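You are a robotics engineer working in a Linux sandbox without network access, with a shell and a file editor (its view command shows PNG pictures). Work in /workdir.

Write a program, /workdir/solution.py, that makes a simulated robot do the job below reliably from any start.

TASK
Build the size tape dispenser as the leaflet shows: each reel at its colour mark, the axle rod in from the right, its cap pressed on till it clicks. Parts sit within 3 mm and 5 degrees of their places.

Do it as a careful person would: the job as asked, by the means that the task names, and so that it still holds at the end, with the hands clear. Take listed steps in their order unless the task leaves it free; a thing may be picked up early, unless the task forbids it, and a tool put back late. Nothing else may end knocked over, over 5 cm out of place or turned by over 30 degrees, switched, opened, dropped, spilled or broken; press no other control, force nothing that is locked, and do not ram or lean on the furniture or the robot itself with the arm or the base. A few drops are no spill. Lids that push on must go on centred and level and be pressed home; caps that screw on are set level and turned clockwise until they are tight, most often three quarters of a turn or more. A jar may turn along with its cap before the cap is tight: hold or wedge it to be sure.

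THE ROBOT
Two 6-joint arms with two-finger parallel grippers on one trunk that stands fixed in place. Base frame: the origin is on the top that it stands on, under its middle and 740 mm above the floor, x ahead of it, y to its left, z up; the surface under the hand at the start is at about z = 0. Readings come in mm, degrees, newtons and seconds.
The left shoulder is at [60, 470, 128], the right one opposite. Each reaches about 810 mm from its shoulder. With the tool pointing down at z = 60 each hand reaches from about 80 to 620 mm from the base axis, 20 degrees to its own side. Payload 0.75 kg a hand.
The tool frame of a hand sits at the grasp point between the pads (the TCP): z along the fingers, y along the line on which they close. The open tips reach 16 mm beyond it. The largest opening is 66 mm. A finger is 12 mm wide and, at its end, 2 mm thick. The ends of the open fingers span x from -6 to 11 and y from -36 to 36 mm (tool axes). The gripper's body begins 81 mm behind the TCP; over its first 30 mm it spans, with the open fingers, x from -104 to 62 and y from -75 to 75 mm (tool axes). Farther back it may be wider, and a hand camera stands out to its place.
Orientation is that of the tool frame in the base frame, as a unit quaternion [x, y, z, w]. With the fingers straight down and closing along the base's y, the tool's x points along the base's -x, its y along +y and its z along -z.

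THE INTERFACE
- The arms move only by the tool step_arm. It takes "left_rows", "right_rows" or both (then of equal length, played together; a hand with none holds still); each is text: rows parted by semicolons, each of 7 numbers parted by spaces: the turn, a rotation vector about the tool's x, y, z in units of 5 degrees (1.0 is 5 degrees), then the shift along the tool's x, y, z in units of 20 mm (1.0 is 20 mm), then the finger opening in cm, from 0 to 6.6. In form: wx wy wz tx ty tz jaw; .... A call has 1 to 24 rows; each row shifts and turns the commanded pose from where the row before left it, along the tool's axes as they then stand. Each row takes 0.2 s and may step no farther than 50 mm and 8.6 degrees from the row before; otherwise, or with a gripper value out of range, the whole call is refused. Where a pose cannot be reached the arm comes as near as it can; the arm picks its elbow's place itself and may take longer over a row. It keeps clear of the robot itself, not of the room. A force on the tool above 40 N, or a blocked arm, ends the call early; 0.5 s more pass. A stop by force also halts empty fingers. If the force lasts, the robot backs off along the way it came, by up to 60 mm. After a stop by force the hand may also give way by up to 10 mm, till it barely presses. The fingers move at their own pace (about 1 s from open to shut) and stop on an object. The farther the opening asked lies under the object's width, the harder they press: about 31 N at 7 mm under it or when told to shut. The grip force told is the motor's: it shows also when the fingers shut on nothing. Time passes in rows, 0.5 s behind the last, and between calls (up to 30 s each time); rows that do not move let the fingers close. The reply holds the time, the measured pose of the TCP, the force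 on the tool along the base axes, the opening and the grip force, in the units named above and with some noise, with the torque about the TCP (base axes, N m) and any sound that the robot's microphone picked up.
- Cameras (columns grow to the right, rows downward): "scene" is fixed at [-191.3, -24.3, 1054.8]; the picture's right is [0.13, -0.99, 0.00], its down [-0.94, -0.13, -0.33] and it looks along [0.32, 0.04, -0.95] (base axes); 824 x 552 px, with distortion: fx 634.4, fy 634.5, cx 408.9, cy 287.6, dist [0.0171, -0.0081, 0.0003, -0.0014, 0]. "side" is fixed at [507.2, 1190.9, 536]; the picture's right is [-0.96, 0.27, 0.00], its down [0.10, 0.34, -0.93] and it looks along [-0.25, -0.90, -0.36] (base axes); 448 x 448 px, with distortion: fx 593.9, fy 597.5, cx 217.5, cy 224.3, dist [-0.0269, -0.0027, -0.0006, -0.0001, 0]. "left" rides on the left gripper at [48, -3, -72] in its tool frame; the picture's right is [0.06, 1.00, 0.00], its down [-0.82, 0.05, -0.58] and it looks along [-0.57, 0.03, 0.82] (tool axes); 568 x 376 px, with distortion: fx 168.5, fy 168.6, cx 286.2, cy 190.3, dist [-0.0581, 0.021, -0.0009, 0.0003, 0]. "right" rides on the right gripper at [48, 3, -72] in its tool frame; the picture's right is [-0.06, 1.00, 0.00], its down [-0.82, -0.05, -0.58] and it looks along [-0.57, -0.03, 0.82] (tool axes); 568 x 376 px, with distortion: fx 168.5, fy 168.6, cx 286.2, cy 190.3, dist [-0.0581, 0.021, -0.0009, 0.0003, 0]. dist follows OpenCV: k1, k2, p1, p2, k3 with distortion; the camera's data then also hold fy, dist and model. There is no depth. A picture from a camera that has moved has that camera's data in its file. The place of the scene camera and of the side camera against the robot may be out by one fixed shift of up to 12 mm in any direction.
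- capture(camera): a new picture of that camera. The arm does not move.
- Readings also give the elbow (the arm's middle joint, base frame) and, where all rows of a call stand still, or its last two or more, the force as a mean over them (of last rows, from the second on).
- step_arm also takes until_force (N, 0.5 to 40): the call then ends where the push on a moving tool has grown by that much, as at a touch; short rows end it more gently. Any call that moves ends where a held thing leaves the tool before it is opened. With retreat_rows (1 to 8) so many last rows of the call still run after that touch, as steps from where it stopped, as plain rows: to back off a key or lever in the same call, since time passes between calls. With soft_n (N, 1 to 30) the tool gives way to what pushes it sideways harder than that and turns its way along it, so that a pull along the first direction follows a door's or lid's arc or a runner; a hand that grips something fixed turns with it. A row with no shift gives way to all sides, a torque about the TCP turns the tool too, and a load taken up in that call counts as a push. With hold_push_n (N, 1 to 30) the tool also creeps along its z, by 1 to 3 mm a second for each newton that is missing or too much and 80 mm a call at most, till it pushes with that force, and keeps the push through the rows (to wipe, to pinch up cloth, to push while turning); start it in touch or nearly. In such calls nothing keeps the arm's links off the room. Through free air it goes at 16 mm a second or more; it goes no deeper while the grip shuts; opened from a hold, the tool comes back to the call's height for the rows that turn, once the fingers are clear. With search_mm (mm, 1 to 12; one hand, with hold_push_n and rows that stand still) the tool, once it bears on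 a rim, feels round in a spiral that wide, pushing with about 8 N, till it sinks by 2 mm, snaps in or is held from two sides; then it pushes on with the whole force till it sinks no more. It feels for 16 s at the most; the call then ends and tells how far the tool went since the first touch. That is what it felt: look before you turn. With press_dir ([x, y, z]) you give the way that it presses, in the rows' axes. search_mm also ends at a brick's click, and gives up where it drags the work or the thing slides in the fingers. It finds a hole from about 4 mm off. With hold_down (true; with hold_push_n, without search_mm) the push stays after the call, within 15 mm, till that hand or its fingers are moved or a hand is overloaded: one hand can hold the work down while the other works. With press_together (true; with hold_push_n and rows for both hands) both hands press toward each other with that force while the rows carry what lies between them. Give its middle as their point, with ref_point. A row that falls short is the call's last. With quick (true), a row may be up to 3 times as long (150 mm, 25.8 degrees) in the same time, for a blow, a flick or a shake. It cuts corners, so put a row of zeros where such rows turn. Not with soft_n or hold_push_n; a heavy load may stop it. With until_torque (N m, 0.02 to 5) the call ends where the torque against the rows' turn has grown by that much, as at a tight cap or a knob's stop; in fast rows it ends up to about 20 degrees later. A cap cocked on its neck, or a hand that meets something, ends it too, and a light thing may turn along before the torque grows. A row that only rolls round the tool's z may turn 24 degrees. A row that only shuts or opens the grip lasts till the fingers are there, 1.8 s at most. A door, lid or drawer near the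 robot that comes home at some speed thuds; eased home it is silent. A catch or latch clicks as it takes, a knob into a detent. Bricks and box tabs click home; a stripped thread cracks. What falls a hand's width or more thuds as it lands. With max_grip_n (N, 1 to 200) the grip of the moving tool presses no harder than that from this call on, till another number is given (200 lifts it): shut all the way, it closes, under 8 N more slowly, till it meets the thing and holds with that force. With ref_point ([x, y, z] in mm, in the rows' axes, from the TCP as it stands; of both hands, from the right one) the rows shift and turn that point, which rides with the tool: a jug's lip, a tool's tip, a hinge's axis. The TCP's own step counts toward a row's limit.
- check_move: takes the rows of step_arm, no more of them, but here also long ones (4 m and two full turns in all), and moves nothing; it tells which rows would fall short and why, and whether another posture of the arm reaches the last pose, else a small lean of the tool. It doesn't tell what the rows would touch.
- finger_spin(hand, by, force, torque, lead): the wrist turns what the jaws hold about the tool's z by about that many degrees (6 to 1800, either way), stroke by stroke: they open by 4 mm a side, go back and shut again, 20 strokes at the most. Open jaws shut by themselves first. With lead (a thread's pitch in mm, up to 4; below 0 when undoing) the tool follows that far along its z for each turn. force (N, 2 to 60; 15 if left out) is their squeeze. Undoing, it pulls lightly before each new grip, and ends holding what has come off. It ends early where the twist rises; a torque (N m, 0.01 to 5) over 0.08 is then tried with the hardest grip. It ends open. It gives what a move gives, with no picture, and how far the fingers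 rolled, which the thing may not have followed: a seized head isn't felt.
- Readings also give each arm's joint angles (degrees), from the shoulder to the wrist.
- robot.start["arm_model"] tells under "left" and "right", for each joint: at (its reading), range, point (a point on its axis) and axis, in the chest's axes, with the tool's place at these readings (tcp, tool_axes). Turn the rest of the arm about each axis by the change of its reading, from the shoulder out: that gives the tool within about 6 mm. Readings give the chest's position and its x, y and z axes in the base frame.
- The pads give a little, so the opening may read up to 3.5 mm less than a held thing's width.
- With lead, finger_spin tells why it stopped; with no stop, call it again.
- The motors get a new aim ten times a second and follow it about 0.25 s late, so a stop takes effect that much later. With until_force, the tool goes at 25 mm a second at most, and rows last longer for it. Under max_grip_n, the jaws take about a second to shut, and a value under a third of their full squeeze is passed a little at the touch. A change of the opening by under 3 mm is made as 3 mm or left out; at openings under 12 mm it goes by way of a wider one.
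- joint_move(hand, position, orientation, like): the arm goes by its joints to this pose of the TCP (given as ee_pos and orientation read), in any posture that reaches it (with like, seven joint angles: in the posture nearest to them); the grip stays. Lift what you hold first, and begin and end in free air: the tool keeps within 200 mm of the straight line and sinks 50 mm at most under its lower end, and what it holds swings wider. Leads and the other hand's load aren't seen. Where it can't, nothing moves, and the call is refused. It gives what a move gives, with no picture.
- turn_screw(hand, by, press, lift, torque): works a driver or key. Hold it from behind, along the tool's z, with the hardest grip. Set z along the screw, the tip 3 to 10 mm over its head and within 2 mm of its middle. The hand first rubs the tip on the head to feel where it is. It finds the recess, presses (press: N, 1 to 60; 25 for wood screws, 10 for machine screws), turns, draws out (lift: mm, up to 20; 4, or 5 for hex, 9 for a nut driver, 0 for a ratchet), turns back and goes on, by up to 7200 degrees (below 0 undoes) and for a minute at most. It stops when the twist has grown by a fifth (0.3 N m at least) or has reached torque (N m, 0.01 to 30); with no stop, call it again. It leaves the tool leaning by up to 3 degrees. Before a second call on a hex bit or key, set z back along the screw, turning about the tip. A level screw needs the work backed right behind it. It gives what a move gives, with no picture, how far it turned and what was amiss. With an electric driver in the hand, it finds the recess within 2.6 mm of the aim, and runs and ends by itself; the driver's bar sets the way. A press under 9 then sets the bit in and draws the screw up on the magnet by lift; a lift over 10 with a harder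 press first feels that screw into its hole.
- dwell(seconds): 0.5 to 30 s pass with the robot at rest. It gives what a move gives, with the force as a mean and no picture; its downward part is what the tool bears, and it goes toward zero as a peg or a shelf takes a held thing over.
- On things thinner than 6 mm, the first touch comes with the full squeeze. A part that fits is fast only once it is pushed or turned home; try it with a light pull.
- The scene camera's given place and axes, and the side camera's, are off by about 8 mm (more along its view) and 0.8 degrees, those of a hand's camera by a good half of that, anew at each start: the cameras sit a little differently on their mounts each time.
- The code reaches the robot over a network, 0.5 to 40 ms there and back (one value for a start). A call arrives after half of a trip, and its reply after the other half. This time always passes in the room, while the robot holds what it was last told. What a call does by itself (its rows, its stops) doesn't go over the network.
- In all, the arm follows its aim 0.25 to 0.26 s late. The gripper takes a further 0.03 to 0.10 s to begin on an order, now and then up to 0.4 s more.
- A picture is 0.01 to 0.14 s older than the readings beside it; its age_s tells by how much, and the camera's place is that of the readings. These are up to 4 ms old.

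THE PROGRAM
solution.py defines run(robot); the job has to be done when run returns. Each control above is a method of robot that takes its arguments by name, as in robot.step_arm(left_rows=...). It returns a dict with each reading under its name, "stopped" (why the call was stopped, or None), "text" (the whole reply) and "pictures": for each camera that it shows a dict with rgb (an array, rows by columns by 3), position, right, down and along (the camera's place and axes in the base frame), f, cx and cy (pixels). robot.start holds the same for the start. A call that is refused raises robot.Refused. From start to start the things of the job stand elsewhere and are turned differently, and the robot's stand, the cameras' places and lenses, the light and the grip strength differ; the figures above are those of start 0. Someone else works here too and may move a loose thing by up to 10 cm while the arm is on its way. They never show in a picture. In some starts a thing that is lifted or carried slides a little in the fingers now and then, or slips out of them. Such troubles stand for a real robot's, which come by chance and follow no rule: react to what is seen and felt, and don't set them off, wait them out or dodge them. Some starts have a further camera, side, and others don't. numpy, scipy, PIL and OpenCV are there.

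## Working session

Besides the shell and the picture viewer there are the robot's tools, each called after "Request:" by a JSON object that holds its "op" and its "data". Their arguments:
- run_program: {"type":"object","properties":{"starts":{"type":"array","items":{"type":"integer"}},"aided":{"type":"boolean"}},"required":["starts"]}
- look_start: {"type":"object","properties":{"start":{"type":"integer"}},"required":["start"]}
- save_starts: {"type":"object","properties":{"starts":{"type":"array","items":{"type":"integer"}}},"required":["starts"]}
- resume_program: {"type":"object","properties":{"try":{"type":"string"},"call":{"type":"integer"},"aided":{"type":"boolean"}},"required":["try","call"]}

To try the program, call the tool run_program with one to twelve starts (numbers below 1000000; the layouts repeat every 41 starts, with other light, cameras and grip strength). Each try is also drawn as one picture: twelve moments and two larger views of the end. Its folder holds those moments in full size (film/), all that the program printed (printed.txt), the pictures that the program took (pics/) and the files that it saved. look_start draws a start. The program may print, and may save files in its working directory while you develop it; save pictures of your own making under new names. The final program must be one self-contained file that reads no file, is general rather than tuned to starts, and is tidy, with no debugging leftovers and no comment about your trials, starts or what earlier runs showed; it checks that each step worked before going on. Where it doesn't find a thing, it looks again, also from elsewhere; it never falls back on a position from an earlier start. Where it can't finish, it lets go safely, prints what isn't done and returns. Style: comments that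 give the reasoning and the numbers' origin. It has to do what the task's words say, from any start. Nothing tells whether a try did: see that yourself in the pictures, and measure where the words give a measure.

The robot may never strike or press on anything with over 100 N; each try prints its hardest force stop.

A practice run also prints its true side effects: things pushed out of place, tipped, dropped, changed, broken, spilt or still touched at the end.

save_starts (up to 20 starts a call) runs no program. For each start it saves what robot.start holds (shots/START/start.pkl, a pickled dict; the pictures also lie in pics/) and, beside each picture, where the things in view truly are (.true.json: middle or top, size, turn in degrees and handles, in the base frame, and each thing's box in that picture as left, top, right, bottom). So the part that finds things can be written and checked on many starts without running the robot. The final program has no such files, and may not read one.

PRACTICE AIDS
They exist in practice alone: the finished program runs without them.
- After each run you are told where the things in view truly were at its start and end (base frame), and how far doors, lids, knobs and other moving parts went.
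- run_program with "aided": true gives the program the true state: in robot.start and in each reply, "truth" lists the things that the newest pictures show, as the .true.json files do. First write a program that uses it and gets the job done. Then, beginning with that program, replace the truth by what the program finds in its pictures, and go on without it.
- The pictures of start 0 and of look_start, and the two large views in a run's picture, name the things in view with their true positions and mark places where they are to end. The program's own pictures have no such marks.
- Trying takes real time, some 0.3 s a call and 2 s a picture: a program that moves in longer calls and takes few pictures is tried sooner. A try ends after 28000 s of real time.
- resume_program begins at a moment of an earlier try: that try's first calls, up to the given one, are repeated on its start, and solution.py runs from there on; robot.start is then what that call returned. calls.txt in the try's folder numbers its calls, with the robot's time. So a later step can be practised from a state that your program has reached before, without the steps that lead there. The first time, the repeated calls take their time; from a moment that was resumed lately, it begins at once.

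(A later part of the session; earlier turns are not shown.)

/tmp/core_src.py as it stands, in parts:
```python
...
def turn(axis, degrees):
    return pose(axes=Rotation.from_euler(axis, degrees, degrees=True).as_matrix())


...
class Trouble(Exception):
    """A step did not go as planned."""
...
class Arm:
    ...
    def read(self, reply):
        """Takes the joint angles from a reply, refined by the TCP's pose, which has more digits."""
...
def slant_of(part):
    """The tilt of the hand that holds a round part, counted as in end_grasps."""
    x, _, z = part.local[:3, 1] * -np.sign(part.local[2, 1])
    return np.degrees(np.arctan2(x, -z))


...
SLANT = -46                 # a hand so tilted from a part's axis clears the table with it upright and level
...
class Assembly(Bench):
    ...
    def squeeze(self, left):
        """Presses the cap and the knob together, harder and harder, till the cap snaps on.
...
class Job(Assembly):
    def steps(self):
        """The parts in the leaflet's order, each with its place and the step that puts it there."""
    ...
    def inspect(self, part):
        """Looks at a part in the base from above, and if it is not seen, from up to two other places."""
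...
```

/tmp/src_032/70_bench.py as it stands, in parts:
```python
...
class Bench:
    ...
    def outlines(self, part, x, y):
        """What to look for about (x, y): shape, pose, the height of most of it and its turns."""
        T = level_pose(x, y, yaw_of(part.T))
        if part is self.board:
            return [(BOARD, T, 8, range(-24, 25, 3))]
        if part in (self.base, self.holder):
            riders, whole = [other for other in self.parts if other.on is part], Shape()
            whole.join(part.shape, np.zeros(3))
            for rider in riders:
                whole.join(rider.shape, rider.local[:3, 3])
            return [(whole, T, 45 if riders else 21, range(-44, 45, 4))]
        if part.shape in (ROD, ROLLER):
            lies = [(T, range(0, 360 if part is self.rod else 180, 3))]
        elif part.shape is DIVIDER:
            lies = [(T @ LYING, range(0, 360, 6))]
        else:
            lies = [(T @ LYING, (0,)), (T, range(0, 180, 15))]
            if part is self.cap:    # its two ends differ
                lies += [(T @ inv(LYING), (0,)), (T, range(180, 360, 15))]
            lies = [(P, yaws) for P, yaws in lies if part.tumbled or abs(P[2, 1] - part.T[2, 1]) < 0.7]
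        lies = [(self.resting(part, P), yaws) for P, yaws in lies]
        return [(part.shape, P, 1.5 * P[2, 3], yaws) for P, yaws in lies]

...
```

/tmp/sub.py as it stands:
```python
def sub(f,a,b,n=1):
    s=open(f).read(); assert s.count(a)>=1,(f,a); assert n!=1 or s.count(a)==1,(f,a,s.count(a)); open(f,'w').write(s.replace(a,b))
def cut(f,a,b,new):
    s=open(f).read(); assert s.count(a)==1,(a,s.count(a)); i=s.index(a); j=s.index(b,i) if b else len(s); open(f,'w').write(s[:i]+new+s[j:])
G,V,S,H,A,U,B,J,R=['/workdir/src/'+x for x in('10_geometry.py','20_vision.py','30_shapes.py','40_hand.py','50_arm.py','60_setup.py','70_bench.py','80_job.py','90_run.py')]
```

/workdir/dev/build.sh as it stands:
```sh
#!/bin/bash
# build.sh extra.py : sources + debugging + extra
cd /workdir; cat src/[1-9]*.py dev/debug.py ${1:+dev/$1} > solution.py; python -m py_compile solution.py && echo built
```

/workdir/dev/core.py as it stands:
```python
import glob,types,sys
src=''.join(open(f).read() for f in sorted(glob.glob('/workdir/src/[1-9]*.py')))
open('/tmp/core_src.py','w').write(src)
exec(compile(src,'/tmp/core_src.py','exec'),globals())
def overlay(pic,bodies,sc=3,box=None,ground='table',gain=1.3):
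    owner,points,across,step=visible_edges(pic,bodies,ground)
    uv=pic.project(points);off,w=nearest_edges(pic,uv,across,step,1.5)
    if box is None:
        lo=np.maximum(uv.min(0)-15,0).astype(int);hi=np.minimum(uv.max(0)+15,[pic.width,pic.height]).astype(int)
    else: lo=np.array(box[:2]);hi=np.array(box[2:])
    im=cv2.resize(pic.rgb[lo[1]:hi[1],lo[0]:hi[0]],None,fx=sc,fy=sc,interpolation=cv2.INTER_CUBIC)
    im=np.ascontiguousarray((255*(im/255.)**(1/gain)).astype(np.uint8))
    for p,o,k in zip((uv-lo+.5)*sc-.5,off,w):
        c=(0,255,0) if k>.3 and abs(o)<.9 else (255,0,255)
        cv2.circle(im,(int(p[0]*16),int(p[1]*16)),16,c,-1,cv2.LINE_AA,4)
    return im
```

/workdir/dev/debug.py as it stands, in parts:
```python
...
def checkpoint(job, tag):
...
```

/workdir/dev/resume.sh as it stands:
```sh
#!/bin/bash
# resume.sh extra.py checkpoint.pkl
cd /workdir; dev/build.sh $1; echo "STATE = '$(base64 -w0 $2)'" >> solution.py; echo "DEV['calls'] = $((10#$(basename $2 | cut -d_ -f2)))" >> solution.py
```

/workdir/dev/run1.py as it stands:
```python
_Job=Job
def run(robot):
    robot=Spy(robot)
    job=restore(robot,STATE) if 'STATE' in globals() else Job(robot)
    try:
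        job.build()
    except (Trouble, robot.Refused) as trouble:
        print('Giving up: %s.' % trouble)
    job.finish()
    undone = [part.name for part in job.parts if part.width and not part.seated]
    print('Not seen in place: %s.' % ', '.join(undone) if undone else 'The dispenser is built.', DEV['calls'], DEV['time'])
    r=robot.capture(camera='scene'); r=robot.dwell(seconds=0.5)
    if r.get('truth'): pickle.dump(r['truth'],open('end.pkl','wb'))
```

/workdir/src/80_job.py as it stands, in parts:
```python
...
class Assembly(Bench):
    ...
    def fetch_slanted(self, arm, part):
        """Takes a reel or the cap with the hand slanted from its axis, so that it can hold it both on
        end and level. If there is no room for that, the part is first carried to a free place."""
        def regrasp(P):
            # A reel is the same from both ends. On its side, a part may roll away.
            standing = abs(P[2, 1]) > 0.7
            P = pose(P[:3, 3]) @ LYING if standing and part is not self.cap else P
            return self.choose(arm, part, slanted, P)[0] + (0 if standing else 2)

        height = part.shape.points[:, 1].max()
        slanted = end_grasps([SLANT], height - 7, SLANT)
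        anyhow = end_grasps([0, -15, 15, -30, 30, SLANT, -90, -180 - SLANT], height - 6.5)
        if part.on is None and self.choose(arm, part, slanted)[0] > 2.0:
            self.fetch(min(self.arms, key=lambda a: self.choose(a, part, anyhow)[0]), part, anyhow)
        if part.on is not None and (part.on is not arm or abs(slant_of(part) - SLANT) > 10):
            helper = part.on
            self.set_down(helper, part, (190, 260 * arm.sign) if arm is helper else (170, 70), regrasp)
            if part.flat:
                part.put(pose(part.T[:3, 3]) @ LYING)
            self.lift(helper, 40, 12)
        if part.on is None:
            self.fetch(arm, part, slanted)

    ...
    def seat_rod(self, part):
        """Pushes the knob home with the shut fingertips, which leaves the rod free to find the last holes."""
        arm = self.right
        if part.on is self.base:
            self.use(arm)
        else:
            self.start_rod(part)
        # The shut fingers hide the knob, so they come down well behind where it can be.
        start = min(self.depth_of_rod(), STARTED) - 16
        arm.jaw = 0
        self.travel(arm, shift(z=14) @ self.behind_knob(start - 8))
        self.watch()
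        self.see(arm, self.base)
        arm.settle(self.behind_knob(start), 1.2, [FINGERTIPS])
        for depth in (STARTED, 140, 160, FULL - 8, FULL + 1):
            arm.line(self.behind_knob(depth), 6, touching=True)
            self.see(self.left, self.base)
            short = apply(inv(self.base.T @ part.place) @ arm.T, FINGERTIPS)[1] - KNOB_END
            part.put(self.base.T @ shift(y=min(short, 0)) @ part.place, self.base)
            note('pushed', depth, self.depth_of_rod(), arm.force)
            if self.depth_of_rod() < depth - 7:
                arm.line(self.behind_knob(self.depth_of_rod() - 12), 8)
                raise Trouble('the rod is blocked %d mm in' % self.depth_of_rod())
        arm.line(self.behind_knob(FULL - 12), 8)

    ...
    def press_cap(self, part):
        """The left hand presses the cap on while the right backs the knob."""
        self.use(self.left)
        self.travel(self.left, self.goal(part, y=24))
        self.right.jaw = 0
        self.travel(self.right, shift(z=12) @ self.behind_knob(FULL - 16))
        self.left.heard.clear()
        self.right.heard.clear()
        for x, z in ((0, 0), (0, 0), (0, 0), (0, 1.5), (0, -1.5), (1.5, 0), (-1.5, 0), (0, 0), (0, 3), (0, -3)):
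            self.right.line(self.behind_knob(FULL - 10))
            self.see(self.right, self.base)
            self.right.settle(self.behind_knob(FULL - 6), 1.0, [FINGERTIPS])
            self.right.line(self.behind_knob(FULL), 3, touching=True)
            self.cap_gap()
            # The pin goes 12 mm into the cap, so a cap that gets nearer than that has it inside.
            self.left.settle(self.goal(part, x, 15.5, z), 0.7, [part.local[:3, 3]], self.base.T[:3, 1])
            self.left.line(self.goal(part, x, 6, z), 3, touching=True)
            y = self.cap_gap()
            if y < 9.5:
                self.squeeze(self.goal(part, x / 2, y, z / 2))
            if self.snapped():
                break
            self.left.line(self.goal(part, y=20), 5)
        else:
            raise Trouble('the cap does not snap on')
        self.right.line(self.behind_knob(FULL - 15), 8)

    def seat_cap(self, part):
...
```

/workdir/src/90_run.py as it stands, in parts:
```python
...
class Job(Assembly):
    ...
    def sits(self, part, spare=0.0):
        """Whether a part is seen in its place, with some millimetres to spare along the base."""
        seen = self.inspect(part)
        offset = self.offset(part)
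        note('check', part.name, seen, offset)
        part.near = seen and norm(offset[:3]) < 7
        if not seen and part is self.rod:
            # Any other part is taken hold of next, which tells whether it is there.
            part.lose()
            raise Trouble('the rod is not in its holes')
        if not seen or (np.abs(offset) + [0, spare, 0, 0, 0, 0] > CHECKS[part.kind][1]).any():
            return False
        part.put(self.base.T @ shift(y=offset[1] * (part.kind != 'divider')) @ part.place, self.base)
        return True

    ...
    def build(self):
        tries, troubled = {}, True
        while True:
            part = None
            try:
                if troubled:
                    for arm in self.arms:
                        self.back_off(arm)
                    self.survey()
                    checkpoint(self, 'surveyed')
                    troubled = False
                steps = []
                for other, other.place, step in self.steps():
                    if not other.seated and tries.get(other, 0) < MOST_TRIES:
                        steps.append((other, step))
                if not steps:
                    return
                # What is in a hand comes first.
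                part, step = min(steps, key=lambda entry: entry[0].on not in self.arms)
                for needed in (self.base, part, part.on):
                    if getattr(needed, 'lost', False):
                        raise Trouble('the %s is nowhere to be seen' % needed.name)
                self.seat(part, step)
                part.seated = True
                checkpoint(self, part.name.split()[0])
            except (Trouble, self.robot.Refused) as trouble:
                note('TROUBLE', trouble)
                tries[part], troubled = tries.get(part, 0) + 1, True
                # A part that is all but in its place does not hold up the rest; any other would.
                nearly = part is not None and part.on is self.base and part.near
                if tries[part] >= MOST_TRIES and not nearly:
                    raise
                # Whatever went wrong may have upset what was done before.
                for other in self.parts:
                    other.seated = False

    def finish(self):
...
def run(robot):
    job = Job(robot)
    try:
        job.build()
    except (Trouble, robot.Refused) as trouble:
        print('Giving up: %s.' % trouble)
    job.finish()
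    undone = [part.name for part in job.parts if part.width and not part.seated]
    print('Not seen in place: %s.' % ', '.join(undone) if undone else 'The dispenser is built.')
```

```bash
cd /workdir; for s in 72 74 75 76; do echo == $s; ls runs/036_start$s/cp_* | xargs -n1 basename | tr '\n' ' '; echo; grep -n "TROUBLE\|DROPPED" runs/036_start$s/log.txt | cut -c1-150 | head -20; done
```

```text
== 72
cp_0059_surveyed.pkl cp_0095_divider.pkl cp_0132_divider.pkl cp_0163_divider.pkl cp_0203_divider.pkl cp_0239_divider.pkl cp_0343_red.pkl cp_0394_yellow.pkl cp_0448_surveyed.pkl cp_0451_divider.pkl cp_0454_divider.pkl cp_0457_divider.pkl cp_0460_divider.pkl cp_0463_divider.pkl cp_0466_red.pkl cp_0469_yellow.pkl cp_0553_green.pkl cp_0631_blue.pkl cp_0658_surveyed.pkl cp_0661_divider.pkl cp_0664_divider.pkl cp_0667_divider.pkl cp_0670_divider.pkl cp_0674_divider.pkl cp_0677_red.pkl cp_0680_yellow.pkl cp_0683_green.pkl cp_0686_blue.pkl cp_0778_rod.pkl cp_0832_capheld.pkl cp_0841_surveyed.pkl cp_0844_divider.pkl cp_0847_divider.pkl cp_0850_divider.pkl cp_0853_divider.pkl cp_0857_divider.pkl cp_0860_red.pkl cp_0863_yellow.pkl cp_0866_green.pkl cp_0869_blue.pkl cp_0872_rod.pkl cp_0914_surveyed.pkl cp_0917_divider.pkl cp_0920_divider.pkl cp_0923_divider.pkl cp_0926_divider.pkl cp_0930_divider.pkl cp_0933_red.pkl cp_0936_yellow.pkl cp_0939_green.pkl cp_0942_blue.pkl cp_0945_rod.pkl cp_0954_surveyed.pkl cp_0957_divider.pkl cp_0960_divider.pkl cp_0963_divider.pkl cp_0966_divider.pkl cp_0970_divider.pkl cp_0973_red.pkl cp_0976_yellow.pkl cp_0979_green.pkl cp_0982_blue.pkl cp_0985_rod.pkl cp_1027_surveyed.pkl cp_1030_divider.pkl cp_1033_divider.pkl cp_1036_divider.pkl cp_1039_divider.pkl cp_1043_divider.pkl cp_1046_red.pkl cp_1049_yellow.pkl cp_1052_green.pkl cp_1055_blue.pkl cp_1058_rod.pkl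 cp_1070_surveyed.pkl cp_1073_divider.pkl cp_1076_divider.pkl cp_1079_divider.pkl cp_1082_divider.pkl cp_1085_divider.pkl cp_1088_red.pkl cp_1091_yellow.pkl cp_1094_green.pkl cp_1097_blue.pkl cp_1100_rod.pkl 
296:[439 694s] TROUBLE the right arm was stopped: forced drop of green reel
297:[441 698s] DROPPED green reel [277.27  18.92  98.56]
401:[652 1018s] TROUBLE the right arm was stopped: forced drop of rod
402:[654 1022s] DROPPED rod [ 241.27 -359.84   72.14]
543:[836 1292s] TROUBLE the left arm was stopped: forced drop of cap
544:[837 1294s] DROPPED cap [196.18  99.19 117.18]
662:[907 1458s] TROUBLE the cap does not stay in view
719:[949 1549s] TROUBLE there is no room to grasp the cap
836:[1020 1717s] TROUBLE the cap does not stay in view
892:[1062 1806s] TROUBLE there is no room to grasp the cap
994:[1104 1893s] TROUBLE there is no room to grasp the cap
== 74
cp_0059_surveyed.pkl cp_0143_divider.pkl cp_0180_divider.pkl cp_0219_divider.pkl cp_0253_divider.pkl cp_0306_divider.pkl cp_0391_red.pkl cp_0415_surveyed.pkl cp_0418_divider.pkl cp_0421_divider.pkl cp_0424_divider.pkl cp_0427_divider.pkl cp_0430_divider.pkl cp_0433_red.pkl cp_0551_yellow.pkl cp_0605_green.pkl cp_0699_blue.pkl cp_0720_surveyed.pkl cp_0723_divider.pkl cp_0726_divider.pkl cp_0729_divider.pkl cp_0732_divider.pkl cp_0735_divider.pkl cp_0738_red.pkl cp_0741_yellow.pkl cp_0780_green.pkl cp_0783_blue.pkl cp_0874_rod.pkl cp_0912_capheld.pkl cp_0921_surveyed.pkl cp_0924_divider.pkl cp_0927_divider.pkl cp_0930_divider.pkl cp_0933_divider.pkl cp_0936_divider.pkl cp_0939_red.pkl cp_0942_yellow.pkl cp_0945_green.pkl cp_0948_blue.pkl cp_0951_rod.pkl cp_0961_surveyed.pkl cp_0964_divider.pkl cp_0967_divider.pkl cp_0970_divider.pkl cp_0973_divider.pkl cp_0976_divider.pkl cp_0979_red.pkl cp_0982_yellow.pkl cp_0985_green.pkl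 cp_0988_blue.pkl cp_0991_rod.pkl cp_1001_surveyed.pkl cp_1004_divider.pkl cp_1007_divider.pkl cp_1010_divider.pkl cp_1013_divider.pkl cp_1016_divider.pkl cp_1019_red.pkl cp_1022_yellow.pkl cp_1025_green.pkl cp_1028_blue.pkl cp_1031_rod.pkl cp_1093_surveyed.pkl cp_1096_divider.pkl cp_1099_divider.pkl cp_1102_divider.pkl cp_1105_divider.pkl cp_1108_divider.pkl cp_1111_red.pkl cp_1114_yellow.pkl cp_1117_green.pkl cp_1120_blue.pkl cp_1123_rod.pkl cp_1165_surveyed.pkl cp_1168_divider.pkl cp_1171_divider.pkl cp_1174_divider.pkl cp_1177_divider.pkl cp_1180_divider.pkl cp_1183_red.pkl cp_1186_yellow.pkl cp_1189_green.pkl cp_1192_blue.pkl cp_1195_rod.pkl 
288:[408 645s] TROUBLE the right arm was stopped: forced drop of yellow reel
289:[410 649s] DROPPED yellow reel [ 276.26 -196.52   80.3 ]
470:[715 1116s] TROUBLE the right arm was stopped: forced drop of rod
471:[717 1120s] DROPPED rod [ 331.01 -309.33  128.23]
625:[916 1423s] TROUBLE the left arm was stopped: forced drop of cap
626:[917 1425s] DROPPED cap [168.02  78.76 119.2 ]
694:[956 1506s] TROUBLE there is no room to grasp the cap
758:[996 1591s] TROUBLE there is no room to grasp the cap
848:[1050 1710s] TROUBLE there is no room to grasp the cap
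971:[1123 1839s] TROUBLE the cap is nowhere to be seen
1088:[1195 1970s] TROUBLE the cap is nowhere to be seen
== 75
cp_0059_surveyed.pkl cp_0093_divider.pkl cp_0129_divider.pkl cp_0166_divider.pkl cp_0205_divider.pkl cp_0238_divider.pkl cp_0269_surveyed.pkl cp_0272_divider.pkl cp_0275_divider.pkl cp_0278_divider.pkl cp_0281_divider.pkl cp_0284_divider.pkl cp_0342_red.pkl cp_0397_yellow.pkl cp_0454_green.pkl cp_0530_blue.pkl cp_0550_surveyed.pkl cp_0553_divider.pkl cp_0556_divider.pkl cp_0559_divider.pkl cp_0562_divider.pkl cp_0565_divider.pkl cp_0569_red.pkl cp_0572_yellow.pkl cp_0575_green.pkl cp_0578_blue.pkl cp_0674_rod.pkl cp_0698_surveyed.pkl cp_0701_divider.pkl cp_0704_divider.pkl cp_0707_divider.pkl cp_0710_divider.pkl cp_0713_divider.pkl cp_0717_red.pkl cp_0720_yellow.pkl cp_0723_green.pkl cp_0726_blue.pkl cp_0730_rod.pkl cp_0744_surveyed.pkl cp_0747_divider.pkl cp_0750_divider.pkl cp_0753_divider.pkl cp_0756_divider.pkl cp_0759_divider.pkl cp_0763_red.pkl cp_0766_yellow.pkl cp_0769_green.pkl cp_0772_blue.pkl cp_0776_rod.pkl cp_0808_surveyed.pkl cp_0811_divider.pkl cp_0814_divider.pkl cp_0817_divider.pkl cp_0820_divider.pkl cp_0823_divider.pkl cp_0827_red.pkl cp_0830_yellow.pkl cp_0833_green.pkl cp_0836_blue.pkl cp_0840_rod.pkl cp_0867_surveyed.pkl cp_0870_divider.pkl cp_0873_divider.pkl cp_0876_divider.pkl cp_0879_divider.pkl cp_0882_divider.pkl cp_0886_red.pkl cp_0889_yellow.pkl cp_0892_green.pkl cp_0895_blue.pkl cp_0899_rod.pkl cp_0916_surveyed.pkl cp_0919_divider.pkl cp_0922_divider.pkl cp_0925_divider.pkl cp_0928_divider.pkl cp_0931_divider.pkl cp_0935_red.pkl cp_0938_yellow.pkl cp_0941_green.pkl cp_0944_blue.pkl cp_0948_rod.pkl 
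224:[264 434s] TROUBLE the right arm was stopped: forced drop of red reel
225:[266 438s] DROPPED red reel [222.19  29.19 124.33]
394:[545 849s] TROUBLE the right arm was stopped: forced drop of rod
395:[547 853s] DROPPED rod [ 307.29 -349.56  125.26]
533:[691 1070s] TROUBLE the right arm was stopped: forced drop of cap
534:[693 1074s] DROPPED cap [160.85  48.04  57.57]
625:[739 1176s] TROUBLE row 13 steps farther than a row can; nothing moved
740:[802 1313s] TROUBLE the cap does not stay in view
838:[861 1445s] TROUBLE there is no room to grasp the cap
934:[911 1559s] TROUBLE the right arm did not get where it was sent
989:[954 1659s] TROUBLE there is no room to grasp the cap
== 76
cp_0059_surveyed.pkl cp_0094_divider.pkl cp_0129_divider.pkl cp_0180_divider.pkl cp_0216_divider.pkl cp_0251_divider.pkl cp_0342_red.pkl cp_0400_yellow.pkl cp_0422_surveyed.pkl cp_0425_divider.pkl cp_0428_divider.pkl cp_0431_divider.pkl cp_0434_divider.pkl cp_0437_divider.pkl cp_0440_red.pkl cp_0443_yellow.pkl cp_0498_green.pkl cp_0554_blue.pkl cp_0574_surveyed.pkl cp_0577_divider.pkl cp_0580_divider.pkl cp_0583_divider.pkl cp_0586_divider.pkl cp_0589_divider.pkl cp_0592_red.pkl cp_0595_yellow.pkl cp_0598_green.pkl cp_0601_blue.pkl cp_0691_rod.pkl cp_0741_surveyed.pkl cp_0744_divider.pkl cp_0747_divider.pkl cp_0750_divider.pkl cp_0753_divider.pkl cp_0756_divider.pkl cp_0759_red.pkl cp_0762_yellow.pkl cp_0765_green.pkl cp_0768_blue.pkl cp_0771_rod.pkl cp_0775_surveyed.pkl cp_0778_divider.pkl cp_0781_divider.pkl cp_0784_divider.pkl cp_0787_divider.pkl cp_0790_divider.pkl cp_0793_red.pkl cp_0796_yellow.pkl cp_0799_green.pkl cp_0802_blue.pkl cp_0805_rod.pkl cp_0809_surveyed.pkl cp_0812_divider.pkl cp_0815_divider.pkl cp_0818_divider.pkl cp_0821_divider.pkl cp_0824_divider.pkl cp_0827_red.pkl cp_0830_yellow.pkl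 cp_0833_green.pkl cp_0836_blue.pkl cp_0839_rod.pkl cp_0853_surveyed.pkl cp_0856_divider.pkl cp_0859_divider.pkl cp_0862_divider.pkl cp_0865_divider.pkl cp_0868_divider.pkl cp_0871_red.pkl cp_0874_yellow.pkl cp_0877_green.pkl cp_0880_blue.pkl cp_0883_rod.pkl cp_0897_surveyed.pkl cp_0900_divider.pkl cp_0903_divider.pkl cp_0906_divider.pkl cp_0909_divider.pkl cp_0912_divider.pkl cp_0915_red.pkl cp_0918_yellow.pkl cp_0921_green.pkl cp_0924_blue.pkl cp_0927_rod.pkl 
291:[417 668s] TROUBLE the right arm was stopped: forced drop of green reel
292:[419 672s] DROPPED green reel [ 186.98 -223.81  137.07]
413:[569 896s] TROUBLE the right arm was stopped: forced drop of rod
414:[571 900s] DROPPED rod [ 314.52 -414.11  122.41]
555:[735 1143s] TROUBLE the left arm was stopped: forced drop of cap
556:[736 1145s] DROPPED cap [185.25  46.64  26.46]
613:[772 1218s] TROUBLE there is no room to grasp the cap
668:[806 1286s] TROUBLE there is no room to grasp the cap
725:[840 1353s] TROUBLE there is no room to grasp the cap
834:[884 1444s] TROUBLE there is no room to grasp the cap
941:[928 1536s] TROUBLE there is no room to grasp the cap
```

```bash
cd /workdir; dev/resume.sh run1.py runs/036_start72/cp_0872_rod.pkl
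```

```text
built
```

Request:
{"op": "resume_program", "data": {"try": "036_start72", "call": 872, "aided": true}}

```text
start 72: the program ran to its end; ended at 1618 s after 162 calls; force stops 0; side effects: none; picture: runs/037_start72/film.png
truly, at the start (base frame, mm): tape dispenser base middle [278.0, 44.0, 14.0], turned -108.0 degrees; plywood divider middle [277.0, 414.0, 43.0], turned -90.0 degrees; plywood divider middle [277.0, 372.0, 43.0], turned -90.0 degrees; plywood divider middle [277.0, 330.0, 43.0], turned -90.0 degrees; plywood divider middle [277.0, 288.0, 43.0], turned -90.0 degrees; plywood divider middle [277.0, 246.0, 43.0], turned -90.0 degrees; size tape reel middle [297.0, -226.0, 20.0], turned -91.0 degrees; size tape reel middle [214.0, -143.0, 20.0], turned -51.0 degrees; size tape reel middle [298.0, -144.0, 20.0], turned -11.0 degrees; size tape reel middle [213.0, -225.0, 20.0], turned 29.0 degrees; axle rod middle [283.0, -361.0, 26.0], turned -91.0 degrees; guide roller middle [284.0, -285.0, 26.0], turned -91.0 degrees; guide roller middle [284.0, -323.0, 26.0], turned -91.0 degrees; end cap middle [517.0, -264.0, 10.0], turned -5.0 degrees; tape dispenser leaflet middle [519.0, 33.0, 133.0], turned -89.0 degrees; reel board middle [285.0, -246.0, 13.0], turned -91.0 degrees
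truly, at the end (base frame, mm): tape dispenser base middle [278.0, 44.0, 14.0], turned -108.0 degrees; plywood divider middle [307.0, 122.0, 48.0], turned -108.0 degrees; plywood divider middle [295.0, 83.0, 48.0], turned -108.0 degrees; plywood divider middle [282.0, 43.0, 48.0], turned -108.0 degrees; plywood divider middle [269.0, 3.0, 48.0], turned -108.0 degrees; plywood divider middle [256.0, -38.0, 48.0], turned -108.0 degrees; size tape reel middle [302.0, 100.0, 50.0], turned -20.0 degrees; size tape reel middle [290.0, 62.0, 50.0], turned 161.0 degrees; size tape reel middle [276.0, 23.0, 50.0], turned -18.0 degrees; size tape reel middle [262.0, -16.0, 50.0], turned 162.0 degrees; axle rod middle [281.0, 40.0, 49.0], turned -18.0 degrees; guide roller middle [316.0, 29.0, 77.0], turned -18.0 degrees; guide roller middle [246.0, 52.0, 77.0], turned -18.0 degrees; end cap middle [312.0, 136.0, 49.0], turned 162.0 degrees; hemmed pair of shorts middle [281.0, -526.0, 32.0], its own corners (two of the hem, then the upper outer ends) [[267.0, -507.0, 1.0], [269.0, -590.0, 1.0], [333.0, -586.0, 3.0], [334.0, -465.0, 2.0]], the middle of its top edge [344.0, -523.0, 2.0], 16% lying open; teal t-shirt middle [330.0, 634.0, 32.0], its own corners (two of the hem, then the upper outer ends) [[251.0, 630.0, 1.0], [323.0, 638.0, 1.0], [379.0, 536.0, 1.0], [275.0, 711.0, 1.0]], the middle of its top edge [414.0, 612.0, 5.0], 20% lying open
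The dispenser is built. 1032 1616.6
```

```bash
cd /workdir; dev/resume.sh run1.py runs/036_start74/cp_0951_rod.pkl
```

```text
built
```

Request:
{"op": "resume_program", "data": {"try": "036_start74", "call": 951, "aided": true}}

```text
start 74: the program ran to its end; ended at 1701 s after 138 calls; force stops 0; side effects: none; picture: runs/038_start74/film.png
truly, at the start (base frame, mm): tape dispenser base middle [337.0, 0.0, 14.0], turned -90.0 degrees; plywood divider middle [323.0, 373.0, 43.0], turned -91.0 degrees; plywood divider middle [322.0, 331.0, 43.0], turned -91.0 degrees; plywood divider middle [322.0, 289.0, 43.0], turned -91.0 degrees; plywood divider middle [321.0, 247.0, 43.0], turned -91.0 degrees; plywood divider middle [320.0, 205.0, 43.0], turned -91.0 degrees; size tape reel middle [359.0, -280.0, 20.0], turned -90.0 degrees; size tape reel middle [275.0, -198.0, 20.0], turned -50.0 degrees; size tape reel middle [401.0, -178.0, 20.0], turned -4.0 degrees; size tape reel middle [275.0, -280.0, 20.0], turned 30.0 degrees; axle rod middle [347.0, -415.0, 26.0], turned -90.0 degrees; guide roller middle [347.0, -339.0, 26.0], turned -90.0 degrees; guide roller middle [347.0, -377.0, 26.0], turned -90.0 degrees; end cap middle [561.0, -256.0, 10.0], turned 13.0 degrees; reel board middle [347.0, -300.0, 13.0], turned -90.0 degrees; tape dispenser leaflet middle [603.0, 2.0, 133.0], turned -87.0 degrees
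truly, at the end (base frame, mm): tape dispenser base middle [337.0, 0.0, 14.0], turned -90.0 degrees; plywood divider middle [341.0, 84.0, 48.0], turned -90.0 degrees; plywood divider middle [341.0, 42.0, 48.0], turned -90.0 degrees; plywood divider middle [341.0, -1.0, 48.0], turned -90.0 degrees; plywood divider middle [341.0, -42.0, 48.0], turned -90.0 degrees; plywood divider middle [341.0, -85.0, 48.0], turned -90.0 degrees; size tape reel middle [341.0, 64.0, 49.0], turned -178.0 degrees; size tape reel middle [341.0, 20.0, 50.0], turned -1.0 degrees; size tape reel middle [341.0, -21.0, 50.0], turned -4.0 degrees; size tape reel middle [342.0, -62.0, 50.0], turned -179.0 degrees; axle rod middle [341.0, -3.0, 49.0], turned 0.0 degrees; guide roller middle [378.0, 0.0, 77.0], turned 0.0 degrees; guide roller middle [304.0, -2.0, 77.0], turned 0.0 degrees; end cap middle [341.0, 99.0, 49.0], turned -180.0 degrees; hemmed pair of shorts middle [332.0, -576.0, 32.0], its own corners (two of the hem, then the upper outer ends) [[317.0, -557.0, 1.0], [319.0, -639.0, 1.0], [383.0, -635.0, 3.0], [384.0, -515.0, 2.0]], the middle of its top edge [394.0, -573.0, 2.0], 16% lying open; teal t-shirt middle [380.0, 585.0, 32.0], its own corners (two of the hem, then the upper outer ends) [[301.0, 580.0, 1.0], [373.0, 588.0, 1.0], [429.0, 486.0, 1.0], [325.0, 661.0, 1.0]], the middle of its top edge [464.0, 562.0, 5.0], 20% lying open
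The dispenser is built. 1087 1699.4
```

```bash
cd /workdir; dev/resume.sh run1.py runs/036_start76/cp_0771_rod.pkl
```

```text
built
```

Request:
{"op": "resume_program", "data": {"try": "036_start76", "call": 771, "aided": true}}

```text
start 76: the program ran to its end; ended at 1472 s after 167 calls; force stops 0; side effects: none; picture: runs/039_start76/film.png
truly, at the start (base frame, mm): tape dispenser base middle [329.0, 6.0, 14.0], turned -92.0 degrees; plywood divider middle [324.0, 370.0, 43.0], turned -90.0 degrees; plywood divider middle [324.0, 328.0, 43.0], turned -90.0 degrees; plywood divider middle [324.0, 286.0, 43.0], turned -90.0 degrees; plywood divider middle [324.0, 244.0, 43.0], turned -90.0 degrees; plywood divider middle [324.0, 202.0, 43.0], turned -90.0 degrees; size tape reel middle [367.0, -284.0, 20.0], turned -89.0 degrees; size tape reel middle [279.0, -186.0, 20.0], turned 72.0 degrees; size tape reel middle [361.0, -168.0, 20.0], turned 91.0 degrees; size tape reel middle [283.0, -286.0, 20.0], turned 31.0 degrees; axle rod middle [358.0, -420.0, 26.0], turned -89.0 degrees; guide roller middle [356.0, -344.0, 26.0], turned -89.0 degrees; guide roller middle [357.0, -382.0, 26.0], turned -89.0 degrees; end cap middle [426.0, -305.0, 18.0], turned 87.0 degrees; reel board middle [355.0, -304.0, 13.0], turned -89.0 degrees; tape dispenser leaflet middle [603.0, -22.0, 133.0], turned -89.0 degrees
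truly, at the end (base frame, mm): tape dispenser base middle [330.0, 6.0, 14.0], turned -92.0 degrees; plywood divider middle [336.0, 91.0, 48.0], turned -92.0 degrees; plywood divider middle [335.0, 48.0, 48.0], turned -92.0 degrees; plywood divider middle [334.0, 6.0, 48.0], turned -92.0 degrees; plywood divider middle [333.0, -36.0, 48.0], turned -92.0 degrees; plywood divider middle [332.0, -78.0, 48.0], turned -92.0 degrees; size tape reel middle [337.0, 69.0, 50.0], turned 178.0 degrees; size tape reel middle [333.0, 27.0, 49.0], turned 178.0 degrees; size tape reel middle [332.0, -15.0, 50.0], turned 178.0 degrees; size tape reel middle [333.0, -57.0, 50.0], turned 178.0 degrees; axle rod middle [334.0, 3.0, 49.0], turned -2.0 degrees; guide roller middle [371.0, 4.0, 77.0], turned -2.0 degrees; guide roller middle [297.0, 8.0, 77.0], turned -2.0 degrees; end cap middle [337.0, 105.0, 49.0], turned 178.0 degrees; hemmed pair of shorts middle [332.0, -576.0, 32.0], its own corners (two of the hem, then the upper outer ends) [[317.0, -557.0, 1.0], [319.0, -639.0, 1.0], [383.0, -635.0, 3.0], [384.0, -515.0, 2.0]], the middle of its top edge [394.0, -573.0, 2.0], 16% lying open; teal t-shirt middle [380.0, 585.0, 32.0], its own corners (two of the hem, then the upper outer ends) [[301.0, 580.0, 1.0], [373.0, 588.0, 1.0], [429.0, 486.0, 1.0], [325.0, 661.0, 1.0]], the middle of its top edge [464.0, 562.0, 5.0], 20% lying open
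[775] TROUBLE there is no room to grasp the cap
The dispenser is built. 936 1471.4
```

```bash
cd /workdir; dev/resume.sh run1.py runs/036_start75/cp_0730_rod.pkl
```

```text
built
```

Request:
{"op": "resume_program", "data": {"try": "036_start75", "call": 730, "aided": true}}

```text
start 75: the program ran to its end; ended at 2385 s after 1045 calls; force stops 0; side effects: none; picture: runs/040_start75/film.png
truly, at the start (base frame, mm): tape dispenser base middle [331.0, 16.0, 14.0], turned -97.0 degrees; plywood divider middle [327.0, 364.0, 43.0], turned -90.0 degrees; plywood divider middle [327.0, 322.0, 43.0], turned -90.0 degrees; plywood divider middle [327.0, 280.0, 43.0], turned -90.0 degrees; plywood divider middle [327.0, 238.0, 43.0], turned -90.0 degrees; plywood divider middle [327.0, 196.0, 43.0], turned -90.0 degrees; size tape reel middle [357.0, -276.0, 20.0], turned -95.0 degrees; size tape reel middle [270.0, -160.0, 20.0], turned -10.0 degrees; size tape reel middle [392.0, -183.0, 20.0], turned 150.0 degrees; size tape reel middle [273.0, -269.0, 20.0], turned 25.0 degrees; axle rod middle [333.0, -410.0, 26.0], turned -95.0 degrees; guide roller middle [340.0, -335.0, 26.0], turned -95.0 degrees; guide roller middle [336.0, -372.0, 26.0], turned -95.0 degrees; end cap middle [453.0, -269.0, 18.0], turned -118.0 degrees; tape dispenser leaflet middle [600.0, -3.0, 133.0], turned -86.0 degrees; reel board middle [343.0, -295.0, 13.0], turned -95.0 degrees
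truly, at the end (base frame, mm): tape dispenser base middle [332.0, 17.0, 14.0], turned -97.0 degrees; plywood divider middle [348.0, 99.0, 48.0], turned -97.0 degrees; plywood divider middle [342.0, 58.0, 48.0], turned -97.0 degrees; plywood divider middle [336.0, 16.0, 48.0], turned -97.0 degrees; plywood divider middle [331.0, -25.0, 48.0], turned -97.0 degrees; plywood divider middle [325.0, -67.0, 48.0], turned -97.0 degrees; size tape reel middle [343.0, 79.0, 50.0], turned 173.0 degrees; size tape reel middle [339.0, 36.0, 50.0], turned -7.0 degrees; size tape reel middle [334.0, -5.0, 50.0], turned 173.0 degrees; size tape reel middle [327.0, -47.0, 50.0], turned 173.0 degrees; axle rod middle [336.0, 14.0, 49.0], turned -8.0 degrees; guide roller middle [340.0, -335.0, 26.0], turned -95.0 degrees; guide roller middle [336.0, -374.0, 26.0], turned -95.0 degrees; end cap middle [209.0, 224.0, 10.0], turned -160.0 degrees; hemmed pair of shorts middle [332.0, -576.0, 32.0], its own corners (two of the hem, then the upper outer ends) [[317.0, -557.0, 1.0], [319.0, -639.0, 1.0], [383.0, -635.0, 3.0], [384.0, -515.0, 2.0]], the middle of its top edge [394.0, -573.0, 2.0], 16% lying open; teal t-shirt middle [380.0, 585.0, 32.0], its own corners (two of the hem, then the upper outer ends) [[301.0, 580.0, 1.0], [373.0, 588.0, 1.0], [429.0, 486.0, 1.0], [325.0, 661.0, 1.0]], the middle of its top edge [464.0, 562.0, 5.0], 20% lying open
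[946] TROUBLE the cap does not snap on
[1117] TROUBLE the cap does not snap on
[1281] TROUBLE the cap does not snap on
[1443] TROUBLE the cap does not snap on
[1597] TROUBLE the cap does not snap on
[1753] TROUBLE the cap does not snap on
Giving up: the cap does not snap on.
Not seen in place: divider, divider, divider, divider, divider, red reel, yellow reel, green reel, blue reel, rod, cap, roller, roller. 1773 2384.1
```

```bash
cd /workdir; grep -v "hint\|  #" runs/040_start75/log.txt | sed -n 1,75p | cut -c1-170
```

```text
[734 1167s] checkpoint surveyed
[738 1174s] spot cap 1.16 (array([219.,  27.,  12.]), -45, np.True_)
[738 1174s] fit cap 0.60 [0.01 0.1  0.05 0.   0.   0.  ]
[743 1181s] took cap 20.60
[746 1183s] fit cap 0.53 [-0.04 -0.16 -0.46  0.13 -0.    0.  ]
[751 1190s] fit cap 0.53 [-0.03 -0.01 -0.05  0.07 -0.    0.01]
[755 1193s] lowered [ 0.45  2.72 -0.55 -0.39  0.15  0.04] [-0.8 -3.7  8.5]
[765 1211s] spot cap 1.01 (array([160.,  47.,  12.]), 0, np.True_)
[765 1211s] fit cap 0.51 [ 0.07  0.13 -0.15  0.    0.    0.  ]
[772 1219s] took cap 20.80
[775 1222s] fit cap 0.46 [-0.01  0.02  0.56  1.5  -0.   -0.04]
[775 1222s] checkpoint capheld
[791 1246s] fit cap 0.43 [ 0.01  0.71 -0.06  0.4  -0.   -0.04]
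[791 1246s] cap [ 0.4  25.3   0.41  0.75  0.    0.33] hold [ 0.87  0.   12.15]
[800 1255s] fit cap 0.48 [ 0.   -0.02 -0.14  0.14 -0.   -0.05]
[800 1255s] cap [ 5.95 13.46  1.2   0.31  0.    0.59] hold [ 0.79 -0.   12.26]
[809 1265s] fit cap 0.44 [ 0.06 -0.01 -0.47  0.2  -0.   -0.  ]
[809 1265s] cap [ 0.36 18.55  0.03  0.22 -0.   -0.11] hold [ 0.46 -0.06 12.59]
[816 1273s] fit cap 0.48 [-0.02 -0.07  0.04 -0.02 -0.   -0.04]
[816 1273s] cap [ 4.05 14.52 -2.05  0.31  0.    0.29] hold [ 0.54 -0.05 12.61]
[824 1281s] fit cap 0.49 [ 0.05  0.03 -0.1  -0.04 -0.    0.02]
[824 1281s] cap [-2.02 17.98 -3.68  0.21 -0.   -0.48] hold [ 0.44 -0.1  12.66]
[829 1288s] fit cap 0.53 [-0.03 -0.1   0.08  0.17  0.   -0.02]
[829 1288s] cap [ 3.35 13.91 -0.37  0.19  0.    0.71] hold [ 0.57 -0.07 12.67]
[841 1300s] fit cap 0.50 [ 0.01  0.1  -0.17 -0.17  0.   -0.03]
[841 1300s] cap [-2.32 19.05 -0.74 -0.09 -0.    0.02] hold [ 0.37 -0.08 12.72]
[849 1308s] fit cap 0.52 [-0.01 -0.1   0.02  0.1  -0.   -0.02]
[849 1308s] cap [ 4.39 14.06  0.68  0.26  0.    0.35] hold [ 0.46 -0.06 12.78]
[857 1317s] fit cap 0.49 [-0.01  0.06  0.01  0.19 -0.   -0.03]
[857 1317s] cap [-1.59 20.39 -1.56  0.12  0.    0.39] hold [ 0.42 -0.05 12.73]
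[863 1324s] fit cap 0.54 [-0.01 -0.   -0.05 -0.08  0.   -0.03]
[863 1324s] cap [ 3.45 13.69 -3.74  0.3   0.    0.55] hold [ 0.38 -0.04 12.77]
[872 1333s] fit cap 0.45 [ 0.   -0.02 -0.09  0.11 -0.   -0.03]
[872 1333s] cap [-3.27 19.05 -3.71  0.21  0.    0.17] hold [ 0.33 -0.04 12.84]
[881 1342s] fit cap 0.52 [0.04 0.02 0.07 0.17 0.   0.02]
[881 1342s] cap [ 5.34 14.64 -0.37  0.19  0.    0.78] hold [ 0.36 -0.08 12.78]
[889 1351s] fit cap 0.40 [-0.   -0.05  0.42  0.33 -0.    0.01]
[889 1351s] cap [-1.36 18.66  1.23  0.42  0.    0.28] hold [ 0.36 -0.08 12.78]
[894 1357s] fit cap 0.54 [-0.01 -0.03 -0.03  0.22  0.    0.01]
[894 1357s] cap [ 2.21 13.56 -1.62  0.29  0.    0.75] hold [ 0.36 -0.07 12.82]
[903 1366s] fit cap 0.44 [ 0.01  0.03  0.26  0.22 -0.   -0.06]
[903 1366s] cap [-2.55 17.5  -1.5   0.35 -0.   -0.16] hold [ 0.53 -0.08 12.62]
[914 1377s] fit cap 0.52 [-0.02 -0.01 -0.06  0.05  0.    0.02]
[914 1377s] cap [ 4.34 14.36 -0.06  0.35  0.    0.32] hold [ 0.5  -0.05 12.67]
[922 1386s] fit cap 0.44 [ 0.01 -0.01 -0.51 -0.26  0.   -0.02]
[922 1386s] cap [-0.52 19.22 -0.67 -0.03  0.   -0.28] hold [ 0.13 -0.06 13.03]
[928 1393s] fit cap 0.49 [ 0.06 -0.13  0.02  0.29  0.    0.02]
[928 1393s] cap [ 4.   13.82  1.38  0.86  0.    0.65] hold [ 0.23 -0.12 13.11]
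[937 1402s] fit cap 0.41 [-0.01  0.03 -0.07 -0.02  0.   -0.02]
[937 1402s] cap [-2.81 19.71 -1.55  0.38  0.    0.6 ] hold [ 0.16 -0.11 13.14]
[945 1410s] fit cap 0.46 [ 0.02 -0.02  0.04  0.21 -0.    0.  ]
[945 1410s] cap [ 3.66 13.87 -2.63  0.14  0.    0.38] hold [ 0.21 -0.13 13.13]
[946 1414s] TROUBLE the cap does not snap on
[954 1429s] checkpoint surveyed
[954 1429s] checkpoint capheld
[965 1445s] fit cap 0.41 [ 0.03  0.3  -0.3  -0.24  0.    0.03]
[965 1445s] cap [-1.2  23.08 -2.58  0.12  0.    0.55] hold [-0.22 -0.16 13.11]
[969 1451s] fit cap 0.42 [ 0.01  0.03  0.19  0.17 -0.    0.02]
[969 1451s] cap [ 3.72 13.96 -1.68  0.37  0.    0.46] hold [-0.09 -0.18 12.96]
[978 1460s] fit cap 0.43 [ 0.03  0.11  0.02 -0.07  0.    0.05]
[978 1460s] cap [-0.83 19.25 -3.11 -0.01  0.   -0.19] hold [-0.15 -0.2  12.86]
[986 1469s] fit cap 0.47 [ 0.03 -0.08 -0.03 -0.25  0.    0.06]
[986 1469s] cap [ 2.5  14.16 -0.43  0.23  0.    0.9 ] hold [-0.11 -0.23 12.94]
[995 1478s] fit cap 0.42 [ 0.02  0.02 -0.   -0.06 -0.    0.04]
[995 1478s] cap [-3.46 19.51 -2.    0.02  0.    0.57] hold [-0.13 -0.25 12.92]
[1003 1486s] fit cap 0.59 [ 0.05  0.08  0.1  -0.36 -0.    0.05]
[1003 1486s] cap [ 4.61 13.93  0.73 -0.31 -0.    0.58] hold [-0.1  -0.29 12.8 ]
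[1011 1494s] fit cap 0.52 [ 0.02  0.03 -0.06 -0.25  0.    0.05]
[1011 1494s] cap [-1.13 19.25  0.26 -0.15 -0.    0.12] hold [-0.17 -0.31 12.82]
[1020 1504s] fit cap 0.53 [0.02 0.01 0.29 0.13 0.   0.03]
[1020 1504s] cap [ 4.71 14.13  0.57  0.18  0.    0.71] hold [ 0.04 -0.33 12.61]
[1028 1512s] fit cap 0.49 [-0.   -0.05  0.11  0.09 -0.    0.01]
[1028 1512s] cap [-0.24 18.96 -1.99  0.1  -0.   -0.02] hold [ 0.15 -0.33 12.58]
[1035 1520s] fit cap 0.53 [-0.01  0.03  0.09 -0.18  0.    0.01]
[1035 1520s] cap [ 3.59 13.91 -2.66 -0.22 -0.    0.94] hold [ 0.2  -0.32 12.49]
```

```bash
cd /workdir; awk 'length>120{print FILENAME": "FNR": "length}' src/*.py; python -m pyflakes --version 2>&1 | head -1; cat dev/tv.py | head -40
```

```text
src/20_vision.py: 194: 123
src/40_hand.py: 93: 125
src/70_bench.py: 130: 124
src/70_bench.py: 148: 124
src/70_bench.py: 168: 152
src/70_bench.py: 242: 128
src/80_job.py: 10: 124
src/80_job.py: 133: 131
src/80_job.py: 250: 121
src/80_job.py: 266: 122
src/80_job.py: 363: 141
src/90_run.py: 33: 121
python3.13: No module named pyflakes
"""tv.py run n [n...] : overlay of traces"""
from core import *
import core
from common import mont,save,glob,pickle
def loadtr(run,n):
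    d=pickle.load(open(glob.glob('/workdir/runs/%s*/tr/%03d.pkl'%(run,n))[0],'rb'))
    pics=[]
    for p in d['pics']:
        q=Picture.__new__(Picture);q.__dict__.update(p)
        q.rgb=cv2.imdecode(p['png'],1);q.blind=np.unpackbits(p['blind'])[:q.height*q.width].reshape(q.height,q.width)>0
        q.features=cv2.GaussianBlur(q.rgb.astype(np.float32)@OPPONENT.T,(0,0),0.6);q._tints=None;pics.append(q)
    bodies=[]
    for b in d['bodies']:
        if isinstance(b['shape'],str): s=eval(b['shape'],core.__dict__)
        else: s=Shape();s.__dict__.update(b['shape'])
        B=Body(s,b['T'],b['sigma'],None,b['used']);B.name=b['shape'] if isinstance(b['shape'],str) else '?';B.seen,B.match=b['seen'],b['match'];bodies.append(B)
    for b,B in zip(d['bodies'],bodies):
        if b['on']: B.on=(pics if b['on'][0]=='p' else bodies)[b['on'][1]]
    return pics,bodies,d
if __name__=='__main__':
    args=sys.argv[1:];raw='-r' in args;full='-f' in args;args=[a for a in args if a[0]!='-']
    ims=[];lab=[]
    for a in args:
        if not a.isdigit() or a is args[0]: run=a;continue
        pics,bodies,d=loadtr(run,int(a))
        for p in pics:
            im=overlay(p,bodies,3,(0,0,p.width,p.height) if full else None)
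            if raw: im=(255*(p.rgb/255.)**(1/1.3)).astype(np.uint8)
            f=min(900/im.shape[1],640/im.shape[0]);ims.append(cv2.resize(im,None,fx=f,fy=f,interpolation=cv2.INTER_AREA if f<1 else cv2.INTER_CUBIC));lab.append(a+' '+d['tag'])
    mont(ims,2 if len(ims)>1 else 1,'a.png',lab=lab)
```

```bash
cd /workdir; ls runs/037_start72 | grep -v cp_; cat runs/037_start72/printed.txt | head -5; cat dev/final.py dev/fin.py
cat > /tmp/e1.py <<'EOF'
exec(open('/tmp/sub.py').read())
# a cap held the wrong way round
sub(J,"""        if part.on is not None and (part.on is not arm or abs(slant_of(part) - SLANT) > 10):
            helper = part.on
""","""        by_opening = part is self.cap and part.local[2, 1] > 0
        if part.on is not None and (part.on is not arm or by_opening or abs(slant_of(part) - SLANT) > 10):
            helper = part.on
""")
sub(J,"""        self.right.heard.clear()
        for x, z in""","""        self.right.heard.clear()
        entered = False
        for x, z in""")
sub(J,"""            if y < 9.5:
                self.squeeze(""","""            if y < 9.5:
                entered = True
                self.squeeze(""")
sub(J,"""        else:
            raise Trouble('the cap does not snap on')
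""","""        else:
            if not entered:
                # Standing, the cap looks much the same from both ends; this one is taken to be the closed one.
                part.local = part.local @ turn('z', 180)
            raise Trouble('the cap does not snap on')
""")
# the last check's verdict, apart from what has to be looked at again
sub(R,"""        seen = self.inspect(part)
        offset = self.offset(part)
""","""        part.seated = False
        seen = self.inspect(part)
        offset = self.offset(part)
""")
sub(R,"""@ part.place, self.base)
        return True

    def seat(""","""@ part.place, self.base)
        part.seated = True
        return True

    def seat(""")
sub(R,"""            if part is self.cap:
                # The rod can drag a reel along, and the rollers will shut the reels in.
                for reel in self.reels.values():
                    reel.seated = False
""","")
sub(R,"""        tries, troubled = {}, True
""","""        \"\"\"Works through the steps. After a trouble, it finds what is lost and checks all that was done.\"\"\"
        tries, checked, troubled = {}, set(), True
""")
sub(R,"if not other.seated and tries","if other not in checked and tries")
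sub(R,"""                part.seated = True
                checkpoint(self, part.name.split()[0])
""","""                checked.add(part)
                if part is self.cap:
                    # The rod can drag a reel along, and the rollers will shut the reels in.
                    checked -= set(self.reels.values())
                checkpoint(self, part.name.split()[0])
""")
sub(R,"""                # Whatever went wrong may have upset what was done before.
                for other in self.parts:
                    other.seated = False
""","""                print('Looking again: %s.' % trouble)
                checked.clear()
""")
sub(R,"print('Not seen in place: %s.'","print('Not in place: %s.'")
EOF
python /tmp/e1.py; for l in 20_vision.py:194 40_hand.py:93 70_bench.py:130 70_bench.py:148 70_bench.py:242; do sed -n "${l#*:}p" src/${l%:*}; done; awk 'length>120 && !/note\(/{print FILENAME": "FNR": "$0}' src/8*.py src/9*.py
```

```text
calls.txt
end.pkl
film
film.png
log.txt
pics
printed.txt
solution.py
tr
The dispenser is built. 1032 1616.6
"""final.py run : true offsets of the parts from their places in the base, from the last trace's truth"""
import sys,glob,pickle,numpy as np
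def offsets(truth):
    b=[e for e in truth if e['name'].endswith('base')][0]
    a=np.radians(b['yaw']+90);R=np.array([[np.cos(a),np.sin(a)],[-np.sin(a),np.cos(a)]])
    out={}
    for e in truth:
        n=e['name'].split()[-1]
        if n in('divider','reel','rod','cap','roller'):
            p=R@(np.array(e['centre'][:2])-b['centre'][:2])
            out.setdefault(n,[]).append((round(p[0],1),round(p[1],1),e['centre'][2],e.get('tilt',0)))
    return {k:sorted(v,key=lambda t:t[1] if k!='roller' else t[0]) for k,v in out.items()}
if __name__=='__main__':
  for d in sorted(glob.glob('/workdir/runs/%s*'%sys.argv[1])):
    t=pickle.load(open(sorted(glob.glob(d+'/tr/*.pkl'))[-1],'rb'))['truth']
    print(d[-12:])
    for k,v in offsets(t).items(): print('   ',k,' '.join('(%g %g %g t%g)'%x for x in v))
"""fin.py RUN : true end offsets, last checks and troubles"""
import sys,glob,pickle,re,os,numpy as np
from final import offsets
WANT=dict(divider=[(4,y,48) for y in(-84,-42,0,42,84)],reel=[(4,y,50) for y in(-63,-21,21,63)],rod=[(4,-2.5,50)],cap=[(4,98.5,50)],roller=[(-33,0,77),(41,0,77)])
def report(d,verbose=False):
    if not os.path.exists(d+'/end.pkl'): print(d[-12:],'no end'); return
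    o=offsets(pickle.load(open(d+'/end.pkl','rb')));out=[]
    for k,w in WANT.items():
        v=o.get(k,[])
        if len(v)!=len(w): out.append('%s %d seen'%(k,len(v)));continue
        e=np.array(v)[:,:3]-w;i=np.linalg.norm(e,axis=1).argmax()
        out.append('%s %s t%s'%(k,e[i].round(1).tolist(),max(abs(x[3]-90*(k!='divider')) for x in v)))
    log=open(d+'/log.txt').read()
    print(d.split('/')[-1],'; '.join(out))
    if verbose:
        for k in('rod','cap'):
            print('    ',re.findall(r'check %s .*'%k,log)[-1:],re.findall(r'fit %s (\S+)'%k,log)[-1:])
if __name__=='__main__':
    for d in sorted(glob.glob('/workdir/runs/%s*'%sys.argv[1])): report(d,'-v' in sys.argv)
                       np.maximum(ys[0] - points[:, 1], points[:, 1] - ys[1])] for radius, ys, middle, _, _ in self.rounds]
        for corners, drop in (([(17.4, 21, -27.5), (8, 0.5, 16.8), (-2.3, 0, 15.8), (-25.6, 6.5, -52.5), (-18, 8, -70)], 60),
            lies = [(T, range(0, 180, 3) if part is not self.rod else range(0, 360, 3) if part.lost else range(-15, 16, 3))]
            or (other.shape.distance(apply(inv(other.T) @ P, part.shape.points), 5) < -2).mean() > 0.25 for other in others)
                bodies[part] = Body(looks.get(part.on, part.shape), part.T, sigma, bodies.get(part.on), part in doubts or rides)
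src/80_job.py: 10:     return [(((tilt - preferred) / 60) ** 2, inv(LYING) @ turn('z', yaw) @ turn('y', tilt) @ DOWN @ shift(-3, 0, past - 16))
src/80_job.py: 133:         views = [pose(before[:3, 3], base[:3, :3]) @ shift(z=z) @ turn('z', yaw) @ side_grasp(140 * other.sign, arm.sign, tilt, 16)
src/80_job.py: 251:         poses = [self.base.T @ part.place @ turn('y', -lean) @ turn('z', yaw) for lean in (0, 8, 16) for yaw in (0, 180)]
src/80_job.py: 267:             cost, taker = best_of((self.upright_hold(a, part)[0] + self.choose(a, part, grasps)[0], a) for a in self.arms)
src/90_run.py: 33:         sides = dict(divider=(y + 45, y - 45), reel=(y,), rod=(y + KNOB - 35,), cap=(FACE + 35,), roller=(0,))[part.kind]
```

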